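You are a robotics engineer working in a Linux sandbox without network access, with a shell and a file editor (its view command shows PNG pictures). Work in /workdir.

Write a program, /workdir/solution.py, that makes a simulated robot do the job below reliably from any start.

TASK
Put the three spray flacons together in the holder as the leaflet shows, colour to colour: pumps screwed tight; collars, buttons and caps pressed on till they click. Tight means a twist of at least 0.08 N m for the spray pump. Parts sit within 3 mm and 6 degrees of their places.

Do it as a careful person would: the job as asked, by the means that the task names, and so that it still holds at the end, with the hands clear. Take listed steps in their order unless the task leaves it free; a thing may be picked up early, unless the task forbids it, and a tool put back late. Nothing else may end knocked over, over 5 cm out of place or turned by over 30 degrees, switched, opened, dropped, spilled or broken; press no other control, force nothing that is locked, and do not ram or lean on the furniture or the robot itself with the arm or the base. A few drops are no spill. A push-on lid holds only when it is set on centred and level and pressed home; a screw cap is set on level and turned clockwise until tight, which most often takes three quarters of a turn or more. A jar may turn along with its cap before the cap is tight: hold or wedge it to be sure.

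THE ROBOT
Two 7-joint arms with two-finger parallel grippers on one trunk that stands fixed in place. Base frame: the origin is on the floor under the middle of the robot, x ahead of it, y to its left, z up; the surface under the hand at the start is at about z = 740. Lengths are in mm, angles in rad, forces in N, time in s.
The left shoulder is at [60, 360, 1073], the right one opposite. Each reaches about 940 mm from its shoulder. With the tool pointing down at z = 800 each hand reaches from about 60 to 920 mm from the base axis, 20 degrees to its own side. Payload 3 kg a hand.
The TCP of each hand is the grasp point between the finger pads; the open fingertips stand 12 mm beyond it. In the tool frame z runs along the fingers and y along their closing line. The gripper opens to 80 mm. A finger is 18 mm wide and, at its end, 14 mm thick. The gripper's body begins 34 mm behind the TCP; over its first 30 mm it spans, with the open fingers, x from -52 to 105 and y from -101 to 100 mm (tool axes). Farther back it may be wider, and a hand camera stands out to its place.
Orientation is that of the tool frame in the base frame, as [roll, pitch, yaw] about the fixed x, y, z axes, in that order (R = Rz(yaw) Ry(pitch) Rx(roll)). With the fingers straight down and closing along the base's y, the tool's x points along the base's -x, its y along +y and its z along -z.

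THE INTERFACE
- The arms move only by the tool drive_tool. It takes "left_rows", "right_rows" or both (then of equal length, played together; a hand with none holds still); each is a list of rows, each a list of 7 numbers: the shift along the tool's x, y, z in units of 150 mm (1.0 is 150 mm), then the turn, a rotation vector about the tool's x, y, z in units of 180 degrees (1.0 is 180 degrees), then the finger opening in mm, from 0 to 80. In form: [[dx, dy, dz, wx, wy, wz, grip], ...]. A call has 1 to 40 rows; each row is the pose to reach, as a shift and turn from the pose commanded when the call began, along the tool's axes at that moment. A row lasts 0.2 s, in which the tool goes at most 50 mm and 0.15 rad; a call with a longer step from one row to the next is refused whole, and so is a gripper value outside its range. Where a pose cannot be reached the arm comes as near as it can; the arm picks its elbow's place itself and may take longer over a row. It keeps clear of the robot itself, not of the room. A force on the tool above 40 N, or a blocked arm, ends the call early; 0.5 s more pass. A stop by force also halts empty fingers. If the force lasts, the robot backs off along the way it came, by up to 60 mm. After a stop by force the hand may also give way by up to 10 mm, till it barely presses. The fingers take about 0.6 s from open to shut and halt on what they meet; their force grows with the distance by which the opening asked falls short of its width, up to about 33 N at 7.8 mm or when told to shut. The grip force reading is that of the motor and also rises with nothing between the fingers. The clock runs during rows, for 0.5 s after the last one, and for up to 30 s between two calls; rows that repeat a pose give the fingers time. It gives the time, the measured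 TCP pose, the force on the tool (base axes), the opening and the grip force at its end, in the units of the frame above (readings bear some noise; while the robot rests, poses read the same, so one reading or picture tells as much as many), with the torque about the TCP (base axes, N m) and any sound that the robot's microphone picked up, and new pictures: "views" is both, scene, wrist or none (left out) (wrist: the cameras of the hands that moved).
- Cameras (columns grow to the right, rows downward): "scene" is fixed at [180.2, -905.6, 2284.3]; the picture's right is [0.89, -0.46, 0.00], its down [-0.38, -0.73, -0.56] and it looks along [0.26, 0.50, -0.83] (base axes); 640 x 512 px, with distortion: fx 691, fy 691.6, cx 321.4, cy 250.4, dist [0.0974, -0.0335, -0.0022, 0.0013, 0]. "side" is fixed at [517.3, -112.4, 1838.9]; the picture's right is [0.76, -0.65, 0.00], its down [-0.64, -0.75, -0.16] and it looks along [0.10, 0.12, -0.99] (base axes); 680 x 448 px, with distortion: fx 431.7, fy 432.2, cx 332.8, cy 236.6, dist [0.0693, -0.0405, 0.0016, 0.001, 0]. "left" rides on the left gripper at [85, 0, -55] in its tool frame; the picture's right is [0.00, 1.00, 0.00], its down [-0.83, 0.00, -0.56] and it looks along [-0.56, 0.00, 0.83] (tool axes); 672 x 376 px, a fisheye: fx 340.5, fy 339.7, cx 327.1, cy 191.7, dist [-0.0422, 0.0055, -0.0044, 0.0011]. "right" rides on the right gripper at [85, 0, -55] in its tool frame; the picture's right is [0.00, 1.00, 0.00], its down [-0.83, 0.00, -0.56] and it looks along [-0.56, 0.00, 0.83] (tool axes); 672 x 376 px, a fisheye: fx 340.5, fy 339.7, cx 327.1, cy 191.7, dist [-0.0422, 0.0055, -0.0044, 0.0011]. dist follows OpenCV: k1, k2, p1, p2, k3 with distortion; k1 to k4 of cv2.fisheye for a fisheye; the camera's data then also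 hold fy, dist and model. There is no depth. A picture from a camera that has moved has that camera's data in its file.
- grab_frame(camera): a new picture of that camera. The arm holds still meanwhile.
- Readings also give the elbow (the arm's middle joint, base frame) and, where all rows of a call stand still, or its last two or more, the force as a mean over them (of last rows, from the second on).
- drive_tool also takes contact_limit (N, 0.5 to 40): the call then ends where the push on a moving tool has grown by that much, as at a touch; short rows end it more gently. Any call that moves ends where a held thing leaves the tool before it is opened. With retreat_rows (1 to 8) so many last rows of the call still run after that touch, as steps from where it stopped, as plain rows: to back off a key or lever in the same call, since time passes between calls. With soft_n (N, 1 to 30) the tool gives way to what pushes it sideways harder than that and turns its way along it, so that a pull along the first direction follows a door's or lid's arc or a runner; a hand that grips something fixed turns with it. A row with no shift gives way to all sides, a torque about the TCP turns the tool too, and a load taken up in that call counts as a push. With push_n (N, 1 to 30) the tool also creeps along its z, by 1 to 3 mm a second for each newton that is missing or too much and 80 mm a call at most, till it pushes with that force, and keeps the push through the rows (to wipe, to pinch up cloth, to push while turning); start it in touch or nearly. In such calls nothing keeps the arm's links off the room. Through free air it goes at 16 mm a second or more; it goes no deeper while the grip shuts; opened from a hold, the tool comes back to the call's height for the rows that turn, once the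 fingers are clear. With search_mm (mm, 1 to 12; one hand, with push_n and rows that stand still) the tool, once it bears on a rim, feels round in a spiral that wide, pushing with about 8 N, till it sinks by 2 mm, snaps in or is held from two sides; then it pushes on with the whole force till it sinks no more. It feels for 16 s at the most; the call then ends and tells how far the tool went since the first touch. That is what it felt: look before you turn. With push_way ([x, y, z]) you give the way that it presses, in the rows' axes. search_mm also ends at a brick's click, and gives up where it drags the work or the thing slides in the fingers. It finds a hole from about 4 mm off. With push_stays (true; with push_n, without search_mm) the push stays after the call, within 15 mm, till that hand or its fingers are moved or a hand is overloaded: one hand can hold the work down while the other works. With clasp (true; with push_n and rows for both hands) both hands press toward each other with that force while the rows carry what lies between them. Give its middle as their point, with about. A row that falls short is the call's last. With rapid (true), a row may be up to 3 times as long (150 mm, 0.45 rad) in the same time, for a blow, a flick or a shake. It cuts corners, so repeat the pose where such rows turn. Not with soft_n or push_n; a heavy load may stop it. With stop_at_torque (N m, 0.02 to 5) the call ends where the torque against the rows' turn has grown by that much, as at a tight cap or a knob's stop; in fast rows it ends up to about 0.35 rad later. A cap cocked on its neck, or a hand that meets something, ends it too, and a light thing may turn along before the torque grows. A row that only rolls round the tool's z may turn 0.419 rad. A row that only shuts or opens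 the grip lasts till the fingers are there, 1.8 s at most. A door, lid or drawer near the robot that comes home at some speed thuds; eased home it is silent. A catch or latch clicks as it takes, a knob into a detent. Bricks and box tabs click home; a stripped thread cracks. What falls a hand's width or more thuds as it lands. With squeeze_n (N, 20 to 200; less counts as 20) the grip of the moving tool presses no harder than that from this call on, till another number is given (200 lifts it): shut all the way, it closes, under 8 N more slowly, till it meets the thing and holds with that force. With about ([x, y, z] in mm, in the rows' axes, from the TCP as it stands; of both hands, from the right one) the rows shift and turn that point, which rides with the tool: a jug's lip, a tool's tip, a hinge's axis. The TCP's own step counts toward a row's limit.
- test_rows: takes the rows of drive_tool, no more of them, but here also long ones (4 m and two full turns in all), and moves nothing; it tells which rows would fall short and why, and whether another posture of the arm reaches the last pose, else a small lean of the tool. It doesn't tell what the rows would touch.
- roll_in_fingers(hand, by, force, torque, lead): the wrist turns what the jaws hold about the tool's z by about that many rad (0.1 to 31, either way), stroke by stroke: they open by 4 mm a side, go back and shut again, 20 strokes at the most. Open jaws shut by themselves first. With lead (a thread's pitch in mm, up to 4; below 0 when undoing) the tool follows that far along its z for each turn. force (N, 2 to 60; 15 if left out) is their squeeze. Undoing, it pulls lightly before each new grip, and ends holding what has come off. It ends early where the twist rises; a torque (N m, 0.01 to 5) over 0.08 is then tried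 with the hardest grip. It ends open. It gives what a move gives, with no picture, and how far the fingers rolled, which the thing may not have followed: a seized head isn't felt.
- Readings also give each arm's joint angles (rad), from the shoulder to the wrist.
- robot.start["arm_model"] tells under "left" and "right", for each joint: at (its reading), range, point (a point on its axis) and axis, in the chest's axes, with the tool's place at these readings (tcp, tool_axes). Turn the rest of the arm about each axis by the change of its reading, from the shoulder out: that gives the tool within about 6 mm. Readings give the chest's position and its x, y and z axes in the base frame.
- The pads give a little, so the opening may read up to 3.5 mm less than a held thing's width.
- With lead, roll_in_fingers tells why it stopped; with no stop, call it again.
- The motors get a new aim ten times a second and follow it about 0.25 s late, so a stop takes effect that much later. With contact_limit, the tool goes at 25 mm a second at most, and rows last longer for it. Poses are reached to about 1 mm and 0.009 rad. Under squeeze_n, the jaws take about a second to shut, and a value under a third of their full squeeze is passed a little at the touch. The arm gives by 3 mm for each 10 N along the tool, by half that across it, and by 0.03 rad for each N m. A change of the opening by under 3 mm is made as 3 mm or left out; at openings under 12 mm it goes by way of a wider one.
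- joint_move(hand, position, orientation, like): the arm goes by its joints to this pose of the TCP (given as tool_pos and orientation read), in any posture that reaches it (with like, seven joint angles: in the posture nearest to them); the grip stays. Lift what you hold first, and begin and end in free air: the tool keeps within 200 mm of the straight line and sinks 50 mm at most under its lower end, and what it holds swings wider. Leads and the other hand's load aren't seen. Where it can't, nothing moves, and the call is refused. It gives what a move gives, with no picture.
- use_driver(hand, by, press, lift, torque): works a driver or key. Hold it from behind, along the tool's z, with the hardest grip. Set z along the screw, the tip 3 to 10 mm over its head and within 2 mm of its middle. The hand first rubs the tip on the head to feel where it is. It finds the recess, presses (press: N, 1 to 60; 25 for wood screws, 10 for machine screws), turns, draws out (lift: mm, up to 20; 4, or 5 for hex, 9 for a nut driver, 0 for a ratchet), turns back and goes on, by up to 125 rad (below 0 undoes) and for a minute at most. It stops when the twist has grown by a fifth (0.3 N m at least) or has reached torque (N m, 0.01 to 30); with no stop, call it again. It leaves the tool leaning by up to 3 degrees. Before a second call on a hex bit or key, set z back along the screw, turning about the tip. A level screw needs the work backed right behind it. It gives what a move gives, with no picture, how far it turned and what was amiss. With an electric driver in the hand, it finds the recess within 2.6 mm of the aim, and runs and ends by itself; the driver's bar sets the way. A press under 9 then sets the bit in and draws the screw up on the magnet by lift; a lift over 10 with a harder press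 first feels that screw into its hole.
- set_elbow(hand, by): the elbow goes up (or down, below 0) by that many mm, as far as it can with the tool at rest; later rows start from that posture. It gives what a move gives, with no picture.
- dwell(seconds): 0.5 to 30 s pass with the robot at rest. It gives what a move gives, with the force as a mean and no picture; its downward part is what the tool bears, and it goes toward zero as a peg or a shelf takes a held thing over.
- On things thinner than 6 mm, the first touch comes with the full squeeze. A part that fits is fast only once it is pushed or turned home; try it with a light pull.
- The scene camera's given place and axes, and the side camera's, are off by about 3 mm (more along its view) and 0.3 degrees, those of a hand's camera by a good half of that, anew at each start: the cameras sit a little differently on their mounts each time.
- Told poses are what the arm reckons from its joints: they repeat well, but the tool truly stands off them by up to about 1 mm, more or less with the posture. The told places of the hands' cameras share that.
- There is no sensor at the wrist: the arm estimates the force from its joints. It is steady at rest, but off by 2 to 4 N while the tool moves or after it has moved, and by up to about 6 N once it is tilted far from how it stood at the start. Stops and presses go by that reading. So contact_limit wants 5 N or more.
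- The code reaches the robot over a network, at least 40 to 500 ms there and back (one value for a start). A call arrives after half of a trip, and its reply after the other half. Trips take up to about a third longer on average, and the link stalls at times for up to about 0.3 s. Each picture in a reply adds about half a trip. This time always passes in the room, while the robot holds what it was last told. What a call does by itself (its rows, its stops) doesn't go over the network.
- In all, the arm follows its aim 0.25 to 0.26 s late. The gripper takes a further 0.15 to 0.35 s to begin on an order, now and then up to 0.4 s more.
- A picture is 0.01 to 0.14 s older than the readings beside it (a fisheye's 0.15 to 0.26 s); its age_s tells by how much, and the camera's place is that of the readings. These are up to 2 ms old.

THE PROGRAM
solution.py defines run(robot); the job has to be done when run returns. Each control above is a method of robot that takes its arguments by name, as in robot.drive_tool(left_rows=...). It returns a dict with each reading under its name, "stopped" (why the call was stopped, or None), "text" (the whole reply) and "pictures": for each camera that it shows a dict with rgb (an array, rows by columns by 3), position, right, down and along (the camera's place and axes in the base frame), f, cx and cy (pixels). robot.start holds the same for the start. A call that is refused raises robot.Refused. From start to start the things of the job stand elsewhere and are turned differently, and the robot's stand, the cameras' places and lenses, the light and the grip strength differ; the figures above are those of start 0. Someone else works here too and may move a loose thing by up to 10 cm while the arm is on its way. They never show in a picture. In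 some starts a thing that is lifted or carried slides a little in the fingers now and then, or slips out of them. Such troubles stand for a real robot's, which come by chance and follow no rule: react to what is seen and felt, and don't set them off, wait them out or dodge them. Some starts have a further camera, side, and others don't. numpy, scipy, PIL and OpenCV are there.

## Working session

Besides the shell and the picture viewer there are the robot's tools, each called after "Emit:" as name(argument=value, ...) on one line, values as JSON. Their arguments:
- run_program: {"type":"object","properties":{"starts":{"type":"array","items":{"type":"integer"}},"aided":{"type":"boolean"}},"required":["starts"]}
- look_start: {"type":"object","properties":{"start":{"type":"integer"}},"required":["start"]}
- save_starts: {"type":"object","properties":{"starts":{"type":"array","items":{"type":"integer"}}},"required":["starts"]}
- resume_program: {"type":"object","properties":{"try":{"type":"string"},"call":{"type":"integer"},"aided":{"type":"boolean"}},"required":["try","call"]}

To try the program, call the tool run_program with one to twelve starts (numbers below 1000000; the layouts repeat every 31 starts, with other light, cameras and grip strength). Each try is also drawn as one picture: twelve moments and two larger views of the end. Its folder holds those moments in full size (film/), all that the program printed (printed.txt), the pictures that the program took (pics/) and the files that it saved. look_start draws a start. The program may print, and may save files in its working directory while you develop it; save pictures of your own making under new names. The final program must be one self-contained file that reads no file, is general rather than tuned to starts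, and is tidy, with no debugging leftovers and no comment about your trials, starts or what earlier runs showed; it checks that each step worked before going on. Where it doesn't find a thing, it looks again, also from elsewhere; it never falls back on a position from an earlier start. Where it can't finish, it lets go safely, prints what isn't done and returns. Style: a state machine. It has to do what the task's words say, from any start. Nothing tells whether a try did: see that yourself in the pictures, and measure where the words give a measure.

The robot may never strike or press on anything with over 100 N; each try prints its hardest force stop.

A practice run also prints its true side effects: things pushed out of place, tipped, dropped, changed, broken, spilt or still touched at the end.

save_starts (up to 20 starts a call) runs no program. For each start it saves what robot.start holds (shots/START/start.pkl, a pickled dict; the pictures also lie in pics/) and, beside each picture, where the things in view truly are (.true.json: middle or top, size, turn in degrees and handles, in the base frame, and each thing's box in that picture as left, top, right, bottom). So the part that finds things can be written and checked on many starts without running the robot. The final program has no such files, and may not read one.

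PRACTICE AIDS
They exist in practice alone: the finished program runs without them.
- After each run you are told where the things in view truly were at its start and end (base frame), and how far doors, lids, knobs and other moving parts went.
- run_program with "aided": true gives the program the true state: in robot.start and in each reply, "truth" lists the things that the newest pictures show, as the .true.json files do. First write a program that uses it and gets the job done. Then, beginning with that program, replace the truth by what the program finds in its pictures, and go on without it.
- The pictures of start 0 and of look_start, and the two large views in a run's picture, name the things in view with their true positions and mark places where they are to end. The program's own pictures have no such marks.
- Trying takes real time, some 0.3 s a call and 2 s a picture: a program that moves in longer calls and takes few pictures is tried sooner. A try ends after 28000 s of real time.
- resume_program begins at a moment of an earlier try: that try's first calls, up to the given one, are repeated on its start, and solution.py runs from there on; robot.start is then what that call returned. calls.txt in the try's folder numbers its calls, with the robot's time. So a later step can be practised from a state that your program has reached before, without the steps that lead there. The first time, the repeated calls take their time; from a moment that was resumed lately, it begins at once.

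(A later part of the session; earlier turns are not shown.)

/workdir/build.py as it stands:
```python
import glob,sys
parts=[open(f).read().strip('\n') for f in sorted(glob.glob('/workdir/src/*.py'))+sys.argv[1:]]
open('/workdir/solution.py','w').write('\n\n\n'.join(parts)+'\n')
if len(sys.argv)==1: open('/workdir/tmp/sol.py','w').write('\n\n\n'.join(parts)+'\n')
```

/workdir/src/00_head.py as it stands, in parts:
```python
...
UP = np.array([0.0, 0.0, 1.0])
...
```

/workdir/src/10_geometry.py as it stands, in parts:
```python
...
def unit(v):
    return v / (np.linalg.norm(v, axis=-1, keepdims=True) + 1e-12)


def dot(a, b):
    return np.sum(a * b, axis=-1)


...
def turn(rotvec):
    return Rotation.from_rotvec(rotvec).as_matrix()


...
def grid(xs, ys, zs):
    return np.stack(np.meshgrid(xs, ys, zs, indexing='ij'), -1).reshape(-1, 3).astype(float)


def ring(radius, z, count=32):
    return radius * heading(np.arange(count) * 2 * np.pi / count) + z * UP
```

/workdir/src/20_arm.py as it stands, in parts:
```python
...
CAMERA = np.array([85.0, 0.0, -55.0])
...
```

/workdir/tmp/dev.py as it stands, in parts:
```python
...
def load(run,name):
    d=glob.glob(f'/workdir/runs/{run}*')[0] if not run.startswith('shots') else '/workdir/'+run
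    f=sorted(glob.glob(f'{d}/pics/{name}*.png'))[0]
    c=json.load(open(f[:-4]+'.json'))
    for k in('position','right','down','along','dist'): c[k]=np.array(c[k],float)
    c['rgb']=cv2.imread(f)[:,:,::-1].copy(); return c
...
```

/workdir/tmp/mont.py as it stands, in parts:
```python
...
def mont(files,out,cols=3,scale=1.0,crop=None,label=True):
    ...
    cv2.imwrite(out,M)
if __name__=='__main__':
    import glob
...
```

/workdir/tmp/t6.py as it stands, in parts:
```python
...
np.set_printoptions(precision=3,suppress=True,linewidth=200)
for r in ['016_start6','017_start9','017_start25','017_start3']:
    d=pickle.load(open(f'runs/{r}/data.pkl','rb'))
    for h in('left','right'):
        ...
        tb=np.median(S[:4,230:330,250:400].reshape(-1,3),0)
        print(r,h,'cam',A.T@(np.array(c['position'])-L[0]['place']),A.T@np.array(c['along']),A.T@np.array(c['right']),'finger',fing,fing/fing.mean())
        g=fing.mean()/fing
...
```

```bash
cd /workdir; cat > src/30_things.py <<'E'
# ---------------------------------------------------------------- things

@dataclass(eq=False)
class Solid:
    """A box or an upright cylinder in a thing's own frame."""
    size: tuple
    middle: tuple = (0, 0, 0)
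    round: bool = False
    paint: str = ''                 # what its outline is told by: a colour, 'own' or '' for none
    bevel: float = 0.0

    def __post_init__(self):
        self.half, self.middle = np.array(self.size) / 2, np.array(self.middle, float)
        if self.round:
            radius, height = self.half[0], self.half[2]
            cuts = [(self.bevel, 0), (0, self.bevel)] if self.bevel else [(0, 0)]
            corners = [ring(radius - a, end * (height - b)) for a, b in cuts for end in (-1, 1)]
        else:
            cuts = self.bevel * (1 - np.eye(3)) if self.bevel else [0]
            corners = [grid(*[(-h, h) for h in self.half - cut]) for cut in cuts]
        self.corners = np.vstack(corners) + self.middle


def box(x, y, low, high, at=(0, 0), **options):
    return Solid((x, y, high - low), (*at, (low + high) / 2), **options)


def cylinder(width, low, high, **options):
    return box(width, width, low, high, round=True, **options)


@dataclass(eq=False)
class Thing:
    name: str
    colour: str
    solids: list
    centre: np.ndarray
    axes: np.ndarray
    score: float = 0.0              # the share of its outline that the last pictures showed

    def placed(self, points):
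        return self.centre + points @ self.axes.T

    def local(self, points):
        return (points - self.centre) @ self.axes

    def corners(self):
        return self.placed(np.vstack([solid.corners for solid in self.solids]))
E
cat > src/40_vision.py <<'E'
# ---------------------------------------------------------------- pictures

class View:
    """A hand camera's picture, and where the camera and the hand stood."""

    def __init__(self, picture, shift=np.zeros(3), twist=np.eye(3), gains=1.0):
        self.origin = np.array(picture['position']) + shift
        self.axes = twist @ np.array([picture[key] for key in ('right', 'down', 'along')]).T
        self.focal = np.array([picture['f'], picture['fy']])
        self.middle = np.array([picture['cx'], picture['cy']])
        self.lens = np.r_[picture['dist'][:4][::-1], 1.0]
        self.rgb = (picture['rgb'] * gains).astype(np.float32)
        self.size = np.array(self.rgb.shape[1::-1])
        self.screens = []
        self.fields = {}

    def pixels(self, points):
        local = (points - self.origin) @ self.axes
        aside = np.linalg.norm(local[..., :2], axis=-1, keepdims=True) + 1e-9
        angle = np.minimum(np.arctan2(aside, local[..., 2:]), 1.4)
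        return self.middle + self.focal * local[..., :2] / aside * angle * np.polyval(self.lens, angle ** 2)

    def frames(self, pixels, margin=3):
        inside = np.all((pixels > margin) & (pixels < self.size - 1 - margin), axis=-1)
        return inside & (np.linalg.norm(pixels - self.middle, axis=-1) < 335 - margin)

    def field(self, colour):
        """An image that is higher on things of that colour than round them, by 1 where it is plain."""
        if colour not in self.fields:
            smooth = cv2.GaussianBlur(self.rgb, (0, 0), 0.8)
            total = smooth.sum(-1) + 12
            r, g, b = np.moveaxis(smooth, -1, 0) / total
            if colour == 'black':
                image = -np.log(total) / 0.4
            elif colour == 'white':
                image = np.log(total) / 0.3 - (np.maximum(np.maximum(r, g), b) - np.minimum(np.minimum(r, g), b)) / 0.2
            elif colour == 'grey':
                image = np.clip((0.012 + b - g) / 0.04 + 0.25, 0, 1)
            else:
                excess = {'red': r - np.maximum(g, b) - np.maximum(g - b, 0), 'green': g - np.maximum(r, b),
                          'blue': b - np.maximum(r, g), 'gold': np.minimum(r, g) - b - 0.04}[colour]
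                image = np.clip((excess - 0.045) / 0.06, 0, 1)
            self.fields[colour] = image
        return self.fields[colour]

    def outline(self, corners, spacing=4.0):
        """Points round the silhouette of a convex solid, and their outward normals in the picture."""
        rays = corners - self.origin
        toward = unit(rays.mean(0))
        across = unit(np.cross(self.axes[:, 1], toward))
        flat = rays @ np.c_[across, np.cross(toward, across)] / np.maximum(rays @ toward, 1)[:, None]
        hull = cv2.convexHull(np.float32(1000 * flat), returnPoints=False)[:, 0]
        hull = np.r_[hull, hull[0]]
        run = np.r_[0, np.cumsum(np.linalg.norm(np.diff(flat[hull], axis=0), axis=1))] * self.focal[0]
        count = int(np.clip(run[-1] / spacing, 20, 120))
        marks = (np.arange(count) + 0.5) * run[-1] / count + np.array([[0.0], [-0.7], [0.7]])
        points = np.stack([np.interp(marks % run[-1], run, column) for column in corners[hull].T], -1)
        before, after = self.pixels(points[1:])
        return points[0], unit(after - before)[:, ::-1] * [1, -1]

    def edges(self, pixels, normals, colour, reach):
        """How far out along each normal the colour ends, and how plainly."""
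        steps = np.arange(-reach - 2, reach + 2.01, 0.5)
        spots = pixels[:, None] + steps[:, None] * normals[:, None]
        beside = normals[:, None, ::-1] * [1, -1]
        rgb = sum(sample(self.rgb, spots + side * beside) for side in (-1, 0, 1))
        slope = np.linalg.norm(rgb[:, 6:-2] - rgb[:, 2:-6], axis=-1)
        if colour == 'any':
            contrast = np.clip(slope / np.linalg.norm(rgb[:, 4:-4], axis=-1) / 0.15, 0, 1)
        else:
            level = sample(self.field(colour), spots)
            contrast = np.clip(level[:, :-8] - level[:, 8:], 0, 1)
        steps, each = steps[4:-4], np.arange(len(pixels))
        merit = np.sqrt(slope) * contrast * np.exp(-0.5 * (steps / reach) ** 2)
        best = np.clip(merit.argmax(1), 1, len(steps) - 2)
        for _ in range(2):
            best = np.clip(best + slope[each[:, None], best[:, None] + [-1, 0, 1]].argmax(1) - 1, 1, len(steps) - 2)
        low, peak, high = (slope[each, best + k] for k in (-1, 0, 1))
        nudge = np.clip((high - low) / np.maximum(2 * peak - low - high, 1e-3) / 2, -1, 1)
        return steps[best] + nudge / 2, contrast[each, best]


def sample(image, pixels):
    pixels = np.float32(pixels)
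    return cv2.remap(image, pixels[..., 0], pixels[..., 1], cv2.INTER_LINEAR, borderMode=cv2.BORDER_REPLICATE)
E
cat > tmp/calib.py <<'E'
import pickle,numpy as np,cv2,sys
sys.path.insert(0,'tmp'); from mont import mont
from sol import *
from scipy.optimize import least_squares
np.set_printoptions(precision=2,suppress=True,linewidth=200)
RUNS=['016_start6','017_start9','017_start25','017_start3']
def gains(L):
    S=np.stack([l['pic']['rgb'] for l in L[:4]]).astype(float)
    f=np.median(np.concatenate([S[:,335:350,135:150],S[:,335:350,505:520]]).reshape(-1,3),0); return f.mean()/f
def mkview(l,g,cal=np.zeros(6)):
    A=l['axes']; return View(l['pic'],A@cal[:3],turn(A@cal[3:]),g)
if __name__=='__main__':
  res={}
  for r in RUNS:
    d=pickle.load(open(f'runs/{r}/data.pkl','rb')); T=[t for t in d['truth'] if 'holder' in t['name']][0]
    for h in('left','right'):
        L=[l for l in d['log'] if l['hand']==h]; g=gains(L); L=[l for l in L if l['tag']=='holder']
        x=np.r_[np.zeros(6),T['centre'],np.radians(T['yaw']),0,0,0]   # cal, pose, patch size/pitch changes
        def model(x,P0):  # P0 local nominal
            P=P0.copy(); k=np.round(P[:,0]/75); u=P[:,0]-75*k; v=P[:,1]+23.5
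            P[:,0]=k*(75+x[12])+u*(1+x[10]/40); P[:,1]=-23.5+v*(1+x[11]/15)
            return x[6:9]+P@turn(UP*x[9]).T
        for reach in(10,5,3,3):
            obs=[]
            for l in L:
                v=mkview(l,g,x[:6])
                for k,c in enumerate(('red','green','blue')):
                    s=box(40,15,13,13,at=(75*(k-1),-23.5)); R=turn(UP*x[9])
                    P,n=v.outline(x[6:9]+s.corners@R.T,2.5); P0=(P-x[6:9])@R; px=v.pixels(model(x,P0)); ok=v.frames(px,8)&(px[:,1]<268)
                    if ok.sum()<5: continue
                    off,w=v.edges(px[ok],n[ok],c,reach); good=w>0.5
                    obs.append((l,P0[ok][good],n[ok][good],(px[ok]+off[:,None]*n[ok])[good]))
            def f(x):
                out=[]
                for l,P0,n,e in obs:
                    v=View.__new__(View); p=l['pic']; A=l['axes']
                    v.origin=np.array(p['position'])+A@x[:3]; v.axes=turn(A@x[3:6])@np.array([p[k] for k in('right','down','along')]).T
                    v.focal=np.array([p['f'],p['fy']]); v.middle=np.array([p['cx'],p['cy']]); v.lens=np.r_[p['dist'][:4][::-1],1.]
                    out.append(dot(v.pixels(model(x,P0))-e,n))
                return np.r_[np.concatenate(out),(x[8]-753)*30,x[12]*100]
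            s=least_squares(f,x,loss='soft_l1',f_scale=0.4,x_scale=np.r_[1,1,1,.01,.01,.01,1,1,1,.01,1,1,1]); x=s.x
        A=L[0]['axes']; told=A.T@(np.array(L[0]['pic']['position'])-L[0]['place'])
        print(r,h[0],'shift',x[:3],'rot deg',np.degrees(x[3:6]),'true cam',told+x[:3],'holder err',x[6:9]-T['centre'],round(np.degrees(x[9])-T['yaw'],2),'size',x[10:],'mad px',np.median(np.abs(s.fun)).round(2),len(s.fun))
        res[r,h]=x
  pickle.dump(res,open('tmp/cal.pkl','wb'))
E
python3 build.py && time python3 tmp/calib.py
```

```text
016_start6 l shift [-2.93  0.4   2.11] rot deg [-0.05 -0.12  0.4 ] true cam [ 81.19  -1.12 -52.98] holder err [ 1.45 -1.18 -0.  ] -0.09 size [-0.12 -0.09 -0.  ] mad px 0.1 797
016_start6 r shift [ -3.89 -20.7    1.64] rot deg [ -0.04  -0.22 -14.86] true cam [ 81.32 -20.9  -52.73] holder err [-0.07 -0.52  0.  ] 15.07 size [-0.02 -0.04  0.  ] mad px 0.11 832
017_start9 l shift [ -1.1  -12.85  -0.68] rot deg [ 0.01  0.05 -7.81] true cam [ 84.72 -11.85 -55.65] holder err [-1.61 -0.9   0.  ] 7.84 size [-0.07 -0.04  0.  ] mad px 0.07 831
017_start9 r shift [-1.34  9.9  -0.14] rot deg [-0.11  0.22  4.91] true cam [ 83.8    9.5  -54.44] holder err [ 0.08 -0.63  0.  ] -4.68 size [-0.18 -0.23  0.  ] mad px 0.12 763
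017_start25 l shift [-0.83  2.04  1.82] rot deg [-0.37 -0.06  0.32] true cam [ 84.23   0.29 -53.01] holder err [ 1.8  -0.26 -0.  ] -0.53 size [-0.23 -0.2  -0.  ] mad px 0.14 825
017_start25 r shift [0.95 7.65 0.55] rot deg [-0.01 -0.18  4.79] true cam [ 86.23   7.81 -53.71] holder err [-0.03  0.37 -0.  ] -4.9 size [-0.08 -0.08 -0.  ] mad px 0.11 798
017_start3 l shift [ 0.08  4.06 -4.58] rot deg [0.03 0.1  1.84] true cam [ 86.2    3.25 -59.36] holder err [ 0.51 -1.11  0.  ] -1.49 size [-0.26 -0.28  0.  ] mad px 0.09 792
017_start3 r shift [-1.22 -3.82 -1.6 ] rot deg [-0.1   0.   -3.65] true cam [ 83.78  -3.67 -55.83] holder err [-0.98  2.04  0.  ] 3.75 size [-0.12 -0.13  0.  ] mad px 0.12 771
real	0m14.031s
user	0m21.246s
sys	0m0.270s
```

```bash
cd /workdir; sed -i 's/(x\[8\]-753)\*30,x\[12\]\*100\]/(x[8]-753)*30,x[12]*100,x[5]*30000]/; s/loss=.soft_l1.,f_scale=0.4,//' tmp/calib.py && OMP_NUM_THREADS=1 python3 tmp/calib.py
```

```text
016_start6 l shift [-2.92 -0.16  2.11] rot deg [-0.04 -0.13  0.  ] true cam [ 81.2   -1.69 -52.98] holder err [ 1.45 -1.17 -0.  ] 0.31 size [-0.13 -0.1  -0.  ] mad px 0.1 798
016_start6 r shift [-1.28  0.42  1.58] rot deg [-0.17 -0.23 -0.  ] true cam [ 83.93   0.23 -52.8 ] holder err [-0.24 -0.55  0.  ] 0.19 size [-0.04 -0.04  0.  ] mad px 0.17 834
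017_start9 l shift [-0.02 -1.21 -0.59] rot deg [ 0.05  0.02 -0.  ] true cam [ 85.8   -0.21 -55.56] holder err [-1.64 -0.85  0.  ] 0.03 size [-0.07 -0.04  0.  ] mad px 0.11 833
017_start9 r shift [-0.84  2.68 -0.13] rot deg [-0.1   0.23  0.  ] true cam [ 84.3    2.28 -54.43] holder err [-0.6   0.15  0.  ] 0.23 size [-0.19 -0.23  0.  ] mad px 0.12 764
017_start25 l shift [-0.78  1.6   1.84] rot deg [-0.36 -0.08 -0.  ] true cam [ 84.28  -0.16 -52.99] holder err [ 1.79 -0.26 -0.  ] -0.21 size [-0.24 -0.21 -0.  ] mad px 0.14 826
017_start25 r shift [1.22 0.15 0.47] rot deg [-0.11 -0.17  0.  ] true cam [ 86.51   0.31 -53.79] holder err [-0.05  0.43 -0.  ] -0.13 size [-0.09 -0.08 -0.  ] mad px 0.13 799
017_start3 l shift [ 0.17  1.27 -4.62] rot deg [0.02 0.1  0.  ] true cam [ 86.3    0.46 -59.39] holder err [ 0.74 -0.58  0.  ] 0.35 size [-0.27 -0.28  0.  ] mad px 0.1 792
017_start3 r shift [-1.18  1.65 -1.6 ] rot deg [-0.07  0.01 -0.  ] true cam [ 83.82   1.8  -55.83] holder err [-0.1   0.53  0.  ] 0.1 size [-0.14 -0.14  0.  ] mad px 0.12 771
```

```bash
cd /workdir; cat > tmp/calib2.py <<'E'
from calib import *
cal=pickle.load(open('tmp/cal.pkl','rb'))
cams=[]
for r in RUNS:
    d=pickle.load(open(f'runs/{r}/data.pkl','rb'))
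    for h in('left','right'):
        L=[l for l in d['log'] if l['hand']==h]; l=L[0]; A=l['axes']; p=dict(l['pic'])
        p['rgb']=np.median(np.stack([l['pic']['rgb'] for l in L]),0)
        p['position']=A.T@(np.array(p['position'])-l['place'])
        for k in('right','down','along'): p[k]=A.T@np.array(p[k])
        cams.append((r,h,p,cal[r,h][:6]))
pickle.dump(cams,open('tmp/cams.pkl','wb'))
ims=[]
for r,h,p,c in cams[:8:2]:
    v=View(p,c[:3],turn(c[3:]))
    S=7; im=cv2.resize(p['rgb'][:,:,::-1].astype(np.uint8),None,fx=S,fy=S,interpolation=cv2.INTER_CUBIC)
    im=np.clip(im*1.8,0,255).astype(np.uint8)
    for s in(-1,1):
        b=box(18,11,-6,12,at=(0,s*45.5)); P,n=v.outline(b.corners,2)
        for u,m in zip(v.pixels(P),n):
            q=tuple(((u+0.5)*S).astype(int)); cv2.circle(im,q,2,(0,255,255),-1); cv2.line(im,q,tuple(((u+0.5+m)*S).astype(int)),(0,0,255))
    ims+= [im[265*S:360*S,140*S:220*S],im[265*S:360*S,435*S:515*S]]
mont(ims[:6],'tmp/a.png',3,1)
E
cd tmp && cd .. && PYTHONPATH=tmp python3 tmp/calib2.py
```

```text
Traceback (most recent call last):
  File "/workdir/tmp/calib2.py", line 1, in <module>
    from calib import *
  File "/workdir/tmp/calib.py", line 1, in <module>
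    import pickle,numpy as np,cv2,sys
ModuleNotFoundError: No module named 'cv2'
```

View /workdir/tmp/a.png

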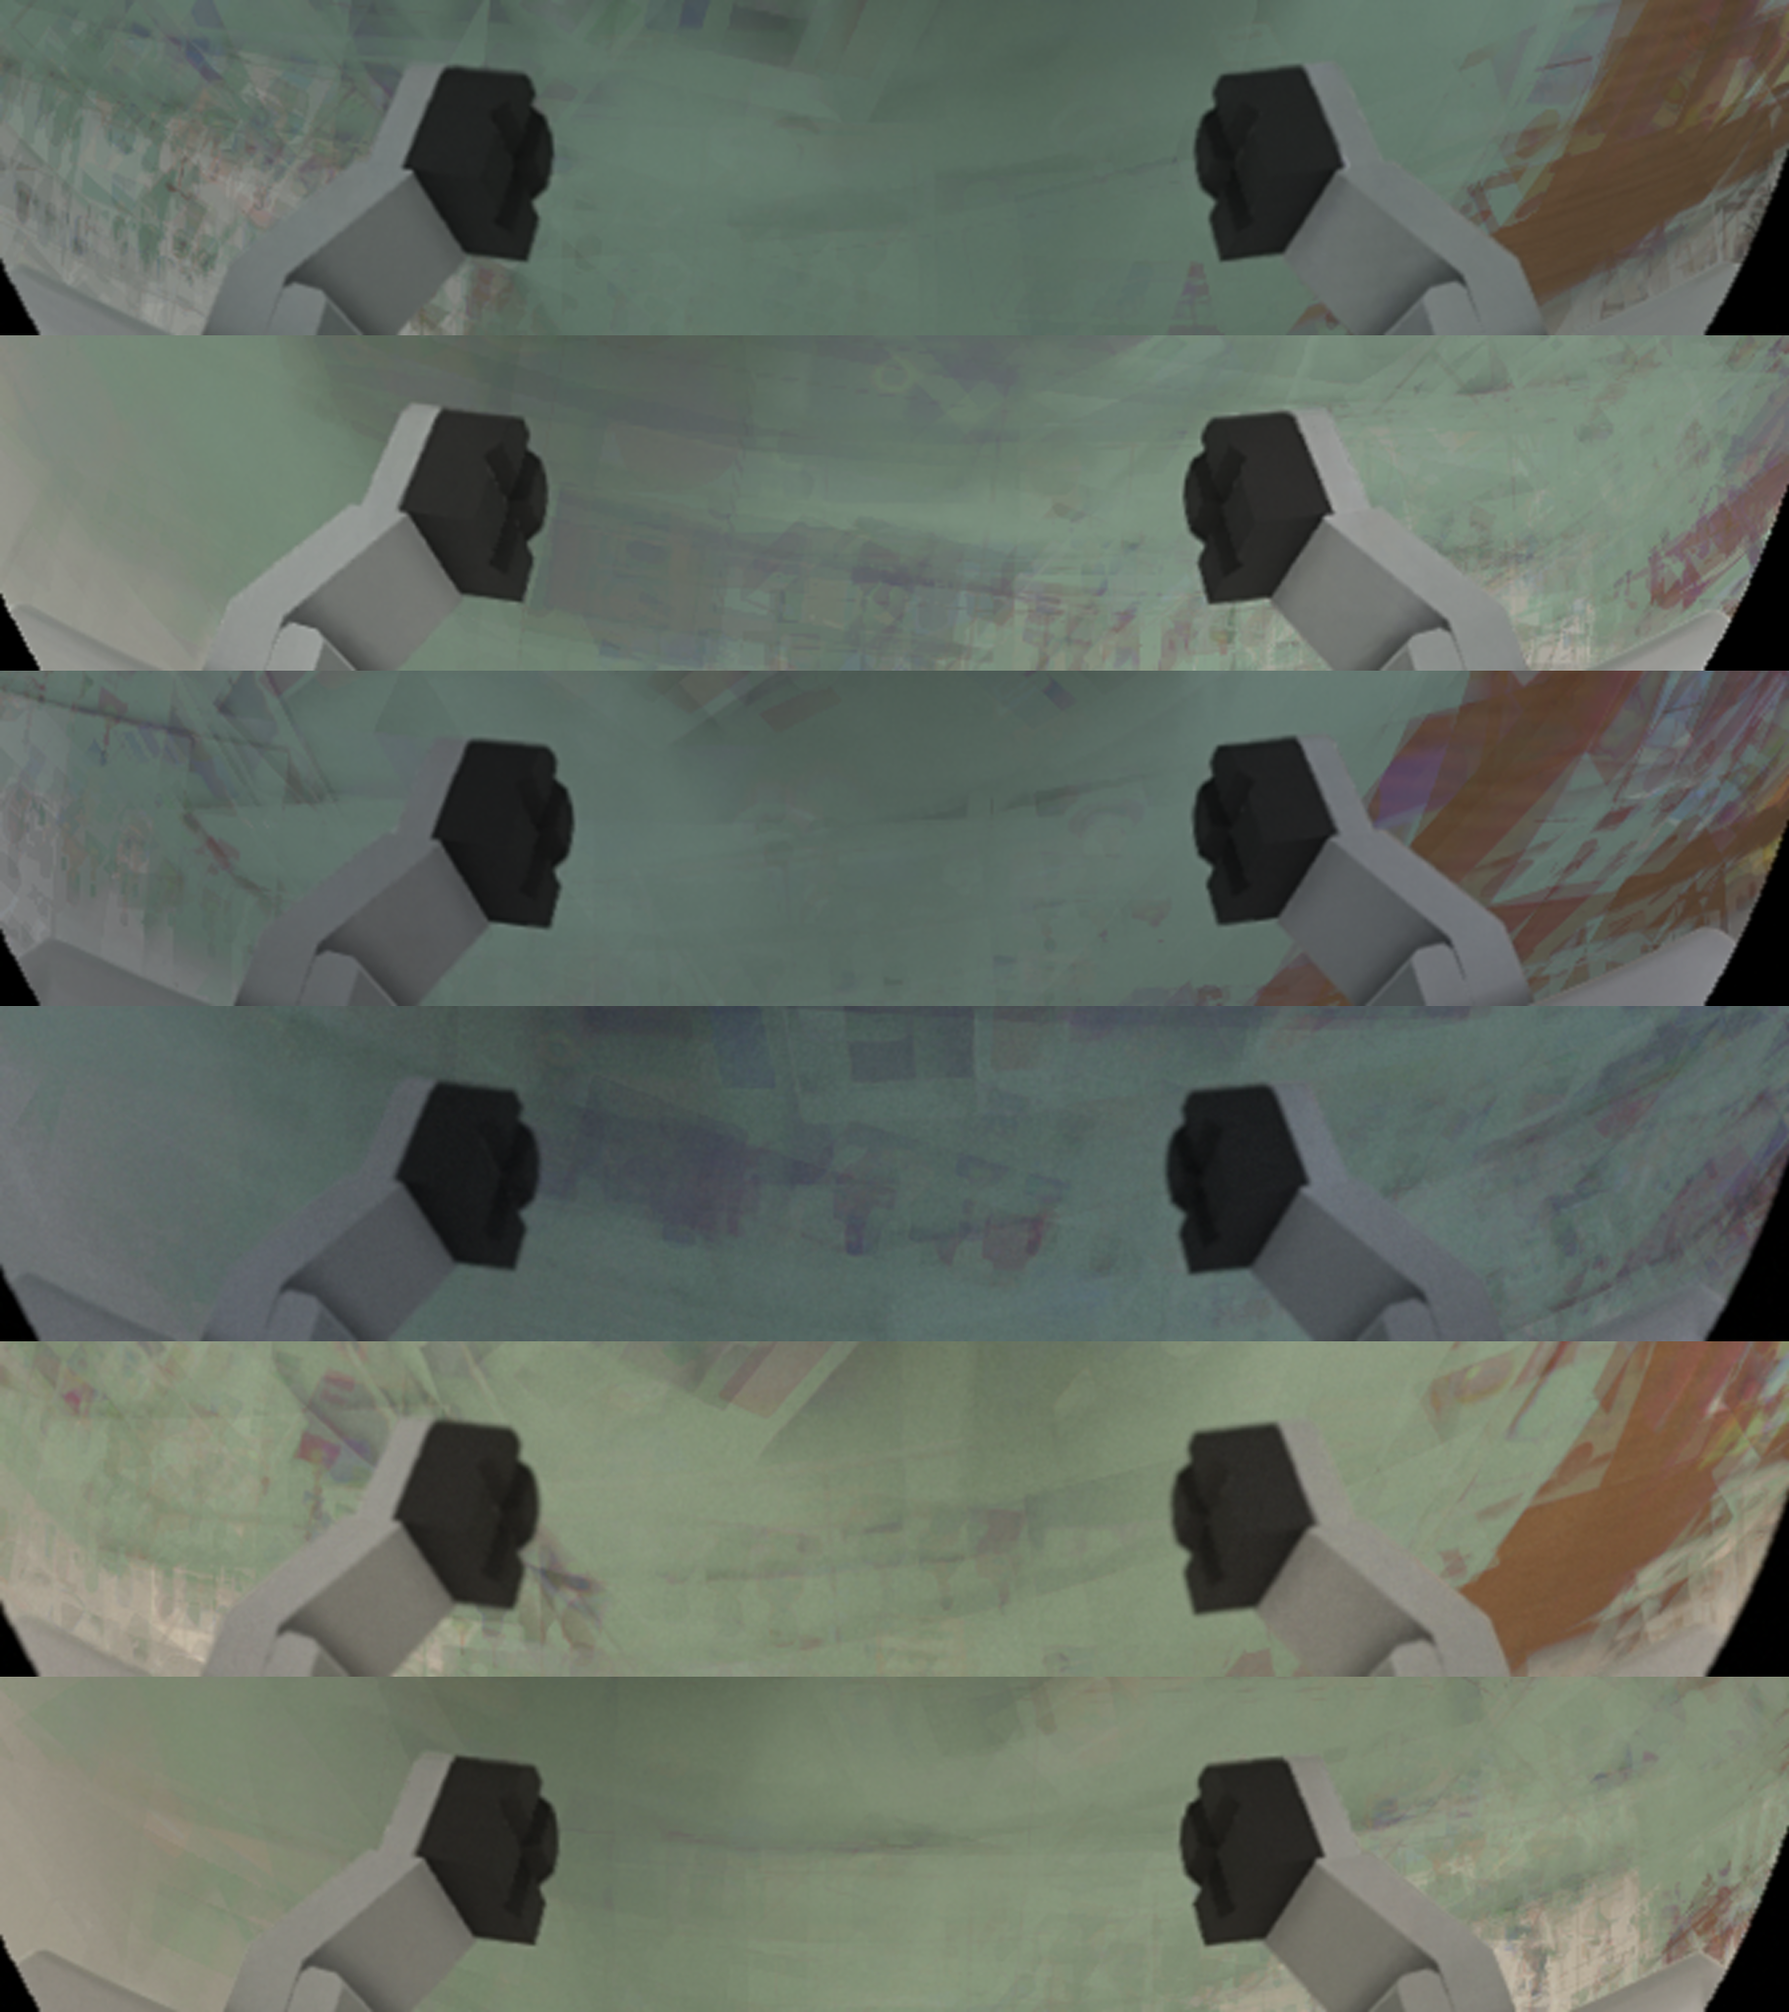

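```bash
cd /workdir; python3 tmp/calib2.py && echo ok
```

```text
ok
```

View /workdir/tmp/a.png

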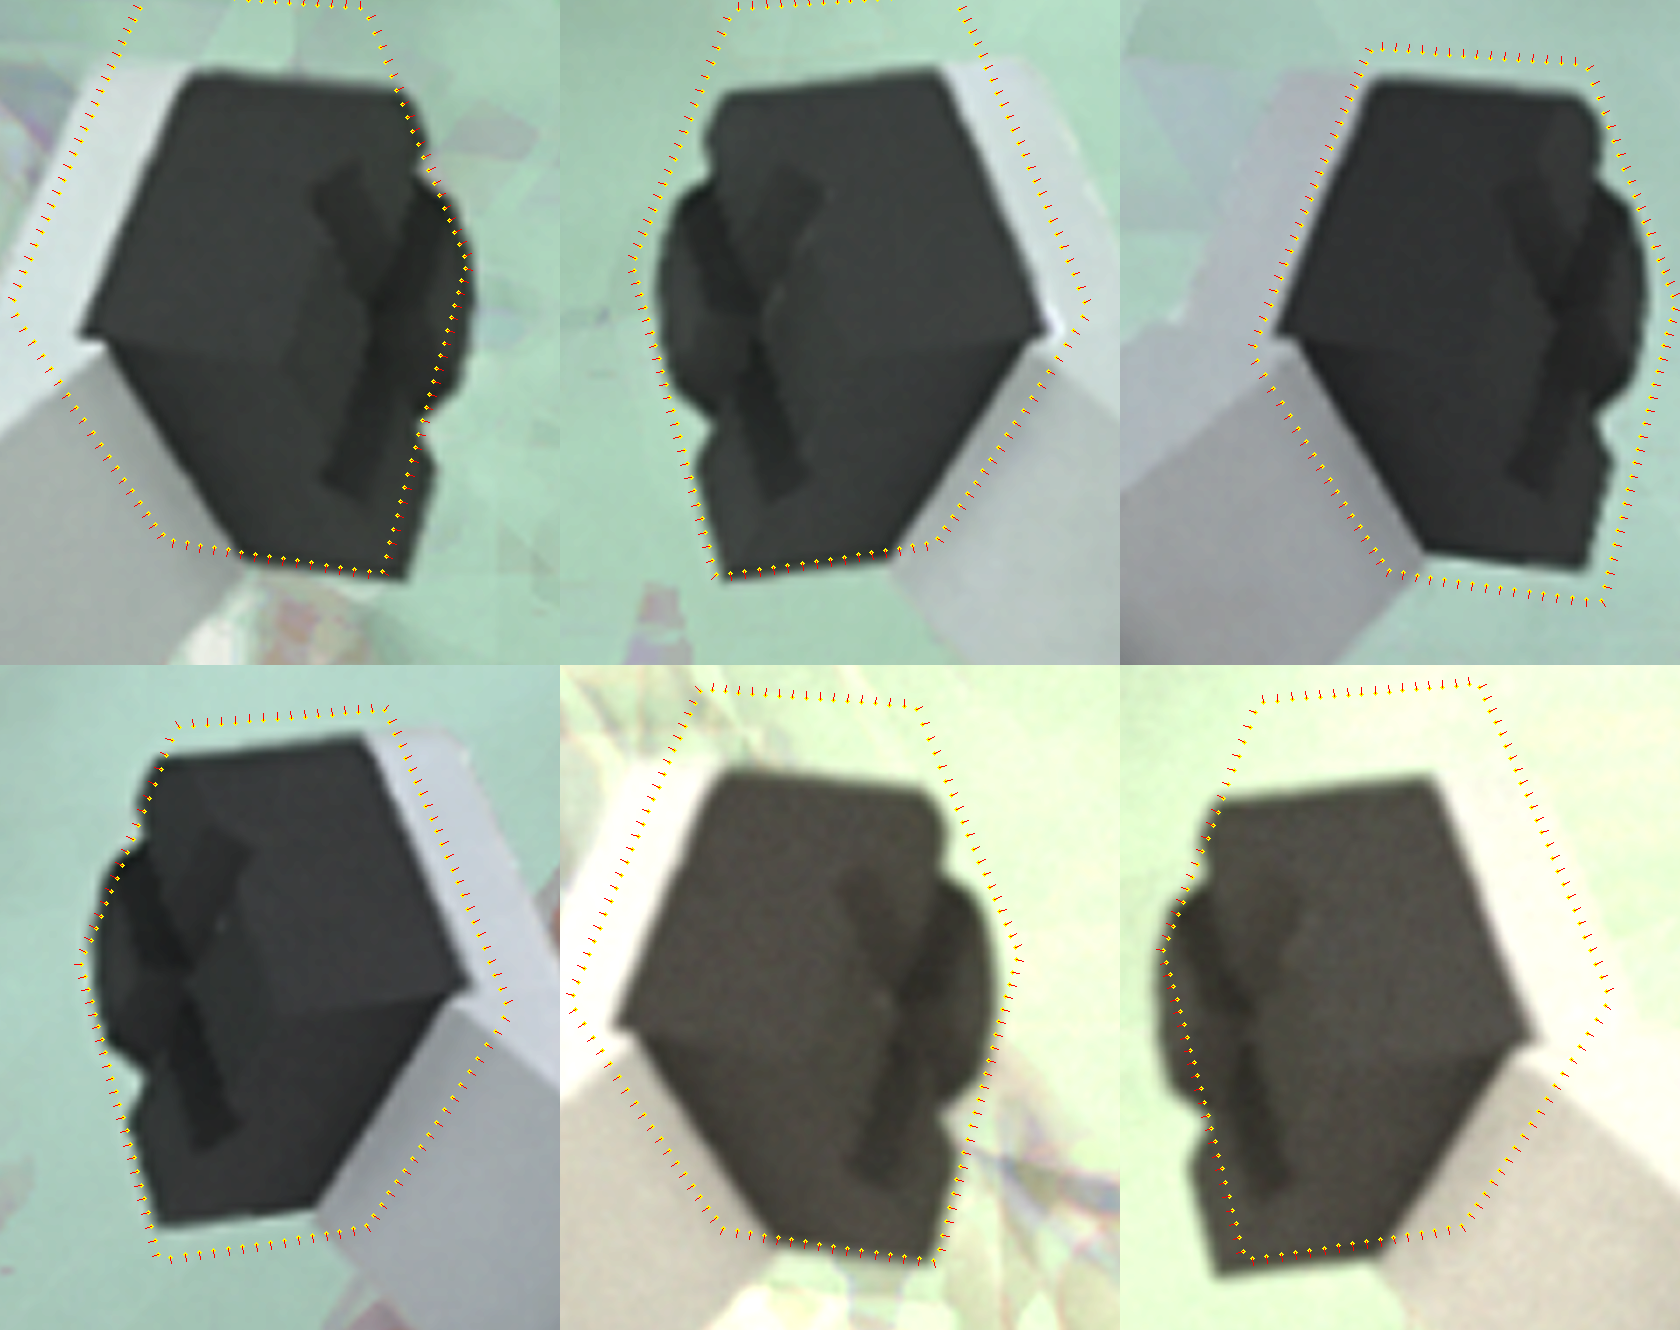

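```bash
cd /workdir; cat > tmp/t7.py <<'E'
from calib import *
for r in RUNS[:3]:
    d=pickle.load(open(f'runs/{r}/data.pkl','rb'))
    for l in d['log'][:20] if r==RUNS[0] else d['log'][3:10]:
        A=l['axes']; p=l['pic']; C=np.array([p[k] for k in('right','down','along')]).T
        a=np.arctan2(.5592,.829); N=np.array([[0,1,0],[-np.cos(a),0,-np.sin(a)],[-np.sin(a),0,np.cos(a)]]).T
        off=np.array(p['position'])-l['place']
        print(r[-2:],l['hand'][0],l['tag'][:8].ljust(8),np.degrees(l['goal'][3:]).round(),'tool',A.T@off,'base diff',off-A@CAMERA,'rot tool',np.degrees(Rotation.from_matrix(A.T@C@N.T).as_rotvec()),'rot base',np.degrees(Rotation.from_matrix(C@N.T@A.T).as_rotvec()))
E
python3 tmp/t7.py
```

```text
t6 l survey   [ 0. -5.] tool [ 83.33   0.67 -55.04] base diff [ 1.66  0.67 -0.1 ] rot tool [ 0.02 -0.28 -0.01] rot base [-0.01 -0.28  0.01]
t6 l survey   [ -0. -15.] tool [ 83.37   0.6  -55.3 ] base diff [ 1.65  0.59 -0.14] rot tool [-0.02 -0.29  0.02] rot base [ 0.01 -0.29 -0.03]
t6 l survey   [  0. -15.] tool [ 83.09   0.54 -55.13] base diff [ 1.88  0.54 -0.38] rot tool [-0.07 -0.16 -0.05] rot base [ 0.08 -0.16  0.03]
t6 l survey   [ 0. -5.] tool [ 82.85   0.22 -54.85] base diff [ 2.13  0.23 -0.32] rot tool [-0.   -0.16  0.02] rot base [-0.   -0.16 -0.03]
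t6 l holder   [70.  0.] tool [ 84.12  -1.53 -55.09] base diff [1.74 0.31 0.08] rot tool [ 0.06 -0.24  0.02] rot base [ 0.2  -0.14 -0.02]
t6 l holder   [-20.   0.] tool [ 83.5    0.86 -54.92] base diff [ 1.7   0.3  -0.07] rot tool [ 0.04 -0.15  0.03] rot base [-0.09 -0.13 -0.03]
t6 l holder   [-110.    0.] tool [ 85.79   1.51 -55.27] base diff [1.69 0.24 0.27] rot tool [ 0.03 -0.2   0.02] rot base [-0.18  0.1  -0.02]
t6 l holder   [-200.    0.] tool [ 86.67  -0.81 -54.97] base diff [ 1.84  0.2  -0.02] rot tool [ 0.03 -0.25 -0.05] rot base [0.11 0.22 0.05]
t6 l red flac [-4.  0.] tool [ 83.41   0.46 -54.87] base diff [ 1.61  0.36 -0.14] rot tool [-0.02 -0.25  0.05] rot base [ 0.01 -0.25 -0.05]
t6 l red flac [-4.  0.] tool [ 83.43   0.37 -54.92] base diff [ 1.59  0.27 -0.07] rot tool [-0.05 -0.18  0.01] rot base [ 0.04 -0.19 -0.01]
t6 l spray pu [-2.  0.] tool [ 83.3    0.61 -54.9 ] base diff [ 1.73  0.53 -0.1 ] rot tool [-0.05 -0.2  -0.03] rot base [ 0.04 -0.2   0.03]
t6 l spray pu [-2.  0.] tool [ 83.11   0.51 -55.37] base diff [1.91 0.44 0.36] rot tool [-0.05 -0.26 -0.08] rot base [ 0.04 -0.26  0.08]
t6 r survey   [ 0. -5.] tool [ 85.18   0.46 -54.28] base diff [-0.24  0.47 -0.7 ] rot tool [ 0.01 -0.26 -0.02] rot base [-0.01 -0.26  0.02]
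t6 r survey   [  0. -15.] tool [ 84.96   0.28 -54.08] base diff [-0.2   0.28 -0.9 ] rot tool [-0.03 -0.29  0.06] rot base [ 0.01 -0.29 -0.06]
t6 r survey   [ -0. -15.] tool [ 85.24   0.28 -54.48] base diff [-0.37  0.28 -0.44] rot tool [-0.09 -0.22  0.06] rot base [ 0.07 -0.22 -0.08]
t6 r survey   [ 0. -5.] tool [ 84.95   0.38 -54.  ] base diff [-0.04  0.38 -1.  ] rot tool [-0.04 -0.2   0.04] rot base [ 0.03 -0.2  -0.04]
t6 r holder   [-72.   0.] tool [ 85.21  -0.2  -54.37] base diff [-0.25  0.14 -0.63] rot tool [-0.03 -0.13 -0.03] rot base [-0.11 -0.07  0.03]
t6 r holder   [18.  0.] tool [ 85.29   0.17 -54.1 ] base diff [-0.33  0.07 -0.89] rot tool [-0.03 -0.2  -0.  ] rot base [ 0.1  -0.18  0.  ]
t6 r holder   [108.   0.] tool [ 85.09   0.32 -54.13] base diff [-0.27 -0.18 -0.87] rot tool [ 0.01 -0.22  0.05] rot base [ 0.21  0.06 -0.05]
t6 r holder   [-162.    0.] tool [ 84.96   0.15 -54.57] base diff [ 0.01 -0.16 -0.43] rot tool [ 0.01 -0.16  0.  ] rot base [-0.04  0.16 -0.  ]
t9 l survey   [ 0. -5.] tool [ 86.1   -0.46 -54.66] base diff [-1.12 -0.47 -0.24] rot tool [ 0.05 -0.21 -0.03] rot base [-0.05 -0.21  0.04]
t9 l holder   [81.  0.] tool [ 85.82   1.   -54.97] base diff [-1.13 -0.64 -0.03] rot tool [-0.02 -0.14 -0.11] rot base [0.14 0.   0.11]
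t9 l holder   [-9.  0.] tool [ 86.04  -0.98 -55.  ] base diff [-1.19 -0.8  -0.  ] rot tool [ 0.04 -0.26 -0.05] rot base [-0.09 -0.25  0.05]
t9 l holder   [-99.   0.] tool [ 84.4   -1.22 -55.13] base diff [-1.3  -0.39  0.13] rot tool [-0.04 -0.24 -0.09] rot base [-0.24 -0.    0.09]
t9 l holder   [-189.    0.] tool [ 84.05   0.62 -54.93] base diff [-1.04 -0.46 -0.07] rot tool [-0.08 -0.18 -0.14] rot base [-0.05  0.19  0.14]
t9 l red flac [13.  0.] tool [ 86.11  -0.29 -54.9 ] base diff [-1.02 -0.53 -0.1 ] rot tool [ 0.08 -0.2  -0.07] rot base [-0.03 -0.21  0.07]
t9 l red flac [13.  0.] tool [ 86.31  -0.25 -55.  ] base diff [-1.22 -0.53  0.  ] rot tool [ 0.08 -0.2  -0.06] rot base [-0.03 -0.21  0.06]
25 l survey   [ 0. -5.] tool [ 82.7   -0.71 -54.87] base diff [ 2.27 -0.71 -0.34] rot tool [-0.05 -0.08  0.03] rot base [ 0.05 -0.08 -0.03]
25 l holder   [73.  0.] tool [ 85.06  -1.75 -54.83] base diff [ 1.65 -0.58 -0.17] rot tool [ 0.01 -0.2  -0.01] rot base [ 0.19 -0.07  0.01]
25 l holder   [-17.   0.] tool [ 83.38  -0.11 -54.97] base diff [ 1.51 -0.59 -0.03] rot tool [ 0.04 -0.18 -0.02] rot base [-0.09 -0.16  0.02]
25 l holder   [-107.    0.] tool [ 85.18   1.89 -55.08] base diff [ 1.86 -0.38  0.07] rot tool [ 0.   -0.14 -0.03] rot base [-0.13  0.05  0.03]
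25 l holder   [-197.    0.] tool [ 86.9   -0.04 -55.08] base diff [ 1.82 -0.53  0.09] rot tool [-0.05 -0.3   0.  ] rot base [ 0.04  0.3  -0.  ]
25 l red flac [0. 0.] tool [ 83.3   -0.78 -55.2 ] base diff [ 1.7  -0.78  0.2 ] rot tool [-0.02 -0.14 -0.03] rot base [ 0.01 -0.14  0.03]
25 l red flac [0. 0.] tool [ 83.21  -0.62 -55.  ] base diff [ 1.8 -0.6  0. ] rot tool [-0.03 -0.14  0.03] rot base [ 0.04 -0.14 -0.03]
```

```bash
cd /workdir; cat > tmp/data.py <<'E'
import pickle,numpy as np
RUNS=['016_start6','017_start9','017_start25','017_start3']
def load(r):
    d=pickle.load(open(f'/workdir/runs/{r}/data.pkl','rb'))
    for h in('left','right'):
        L=[l for l in d['log'] if l['hand']==h]
        e=np.mean([np.array(l['pic']['position'])-l['place']-l['axes']@[85,0,-55] for l in L],0)
        for l in L: l['pic']['position']=np.array(l['pic']['position'])-e
    return d
E
sed -i "s/d=pickle.load(open(f'runs\/{r}\/data.pkl','rb'))/d=load(r)/; s/^from sol import \*/from sol import *; from data import load/" tmp/calib.py tmp/calib2.py; cat runs/016_start6/pics/005_left.json; echo; OMP_NUM_THREADS=1 python3 tmp/calib.py; cat > tmp/calib3.py <<'E'
from calib import *
cams=pickle.load(open('tmp/cams.pkl','rb'))
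# pad outline as four straight edges per side, fitted in the picture
def lines(v,shift):
    out=[]
    for s in(-1,1):
        for a,b in E:
            P=np.linspace(a,b,14)*[1,s,1]+shift; px=v.pixels(P); t=unit(px[-1]-px[0]); n=t[::-1]*[1,-1]
            if n@(px.mean(0)-v.pixels(np.array([0,s*44.,3])+shift))<0: n=-n
            out.append((P,np.tile(n,(14,1))))
    return np.vstack([o[0] for o in out]),np.vstack([o[1] for o in out])
E=[((9,42,10),(9,48,10)),((8,49,9),(8,49,-4)),((6,48,-6),(-7,48,-6)),((-9,46,-6),(-9,41.5,-6))]
for r,h,p,c in cams:
    v=View(p,c[:3],turn(c[3:])); sh=np.zeros(3)
    P,n=lines(v,sh); off,w=v.edges(v.pixels(P),n,'black',10)
    print(r,h[0],'cam',v.origin,np.median(off.reshape(8,14),1))
E
python3 tmp/calib2.py; python3 tmp/calib3.py
```

```text
{"position": [441.8, 429.5, 1091.4], "right": [-0.0037, 1.0, 0.0013], "down": [0.8716, 0.0026, 0.4902], "along": [0.4902, 0.003, -0.8716], "f": 340.5, "cx": 327.1, "cy": 191.7, "fy": 339.7, "dist": [-0.0422, 0.0055, -0.0044, 0.0011], "model": "fisheye", "age_s": 0.207}
016_start6 l shift [-2.92 -0.16  2.16] rot deg [-0.04 -0.13  0.  ] true cam [ 82.16  -0.16 -52.97] holder err [-0.31 -1.56 -0.  ] 0.31 size [-0.13 -0.1  -0.  ] mad px 0.1 798
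016_start6 r shift [-1.28  0.42  2.36] rot deg [-0.17 -0.23 -0.  ] true cam [ 83.69   0.41 -52.79] holder err [ 0.01 -0.72  0.  ] 0.19 size [-0.04 -0.04  0.  ] mad px 0.17 834
017_start9 l shift [-0.02 -1.21 -0.63] rot deg [ 0.05  0.02 -0.  ] true cam [ 84.99  -1.25 -55.56] holder err [-0.48 -0.22  0.  ] 0.03 size [-0.07 -0.04  0.  ] mad px 0.11 833
017_start9 r shift [-0.84  2.68  0.5 ] rot deg [-0.1   0.23  0.  ] true cam [ 84.5    2.28 -54.42] holder err [-0.7   0.32  0.  ] 0.23 size [-0.19 -0.23  0.  ] mad px 0.12 764
017_start25 l shift [-0.78  1.6   1.83] rot deg [-0.36 -0.08 -0.  ] true cam [ 84.3    1.71 -52.98] holder err [ 0.    0.28 -0.  ] -0.21 size [-0.24 -0.21 -0.  ] mad px 0.14 826
017_start25 r shift [1.23 0.15 1.22] rot deg [-0.12 -0.17  0.  ] true cam [ 86.18   0.38 -53.79] holder err [ 0.16  0.15 -0.  ] -0.13 size [-0.09 -0.08 -0.  ] mad px 0.13 799
017_start3 l shift [ 0.17  1.27 -4.5 ] rot deg [0.02 0.11 0.  ] true cam [ 85.29   1.23 -59.41] holder err [0.29 0.59 0.  ] 0.35 size [-0.27 -0.28  0.  ] mad px 0.1 793
017_start3 r shift [-1.19  1.64 -1.06] rot deg [-0.07  0.02 -0.  ] true cam [ 83.71   1.69 -55.84] holder err [-0.17  0.41  0.  ] 0.1 size [-0.14 -0.14  0.  ] mad px 0.12 771
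016_start6 l cam [ 82.17   0.12 -52.78] [-1.55  1.8  -0.88 -1.73 -1.93  3.94  0.99 -1.71]
016_start6 r cam [ 83.72   0.72 -52.72] [-1.62  2.87  0.08 -1.66 -2.34  3.12  0.99 -0.59]
017_start9 l cam [ 84.93  -1.41 -55.72] [-1.7   2.02 -0.62 -1.55 -1.48  2.88 -0.23 -2.08]
017_start9 r cam [ 84.24   3.05 -54.7 ] [-3.52  0.24 -0.72 -0.44 -2.87  3.29  1.27 -1.08]
017_start25 l cam [ 83.99   1.71 -53.  ] [-1.92  2.54 -0.06 -1.82 -3.48  0.52 -0.35 -0.57]
017_start25 r cam [ 86.27   0.21 -53.73] [-0.16  3.09 -0.79 -2.93 -1.01  2.71 -0.39 -2.09]
017_start3 l cam [ 85.17   1.1  -59.27] [-1.96  1.57 -1.   -1.99 -2.37  1.7  -0.51 -1.76]
017_start3 r cam [ 84.     1.71 -55.89] [-3.19  1.85  0.61 -0.08 -4.47  2.63  2.14  0.99]
```

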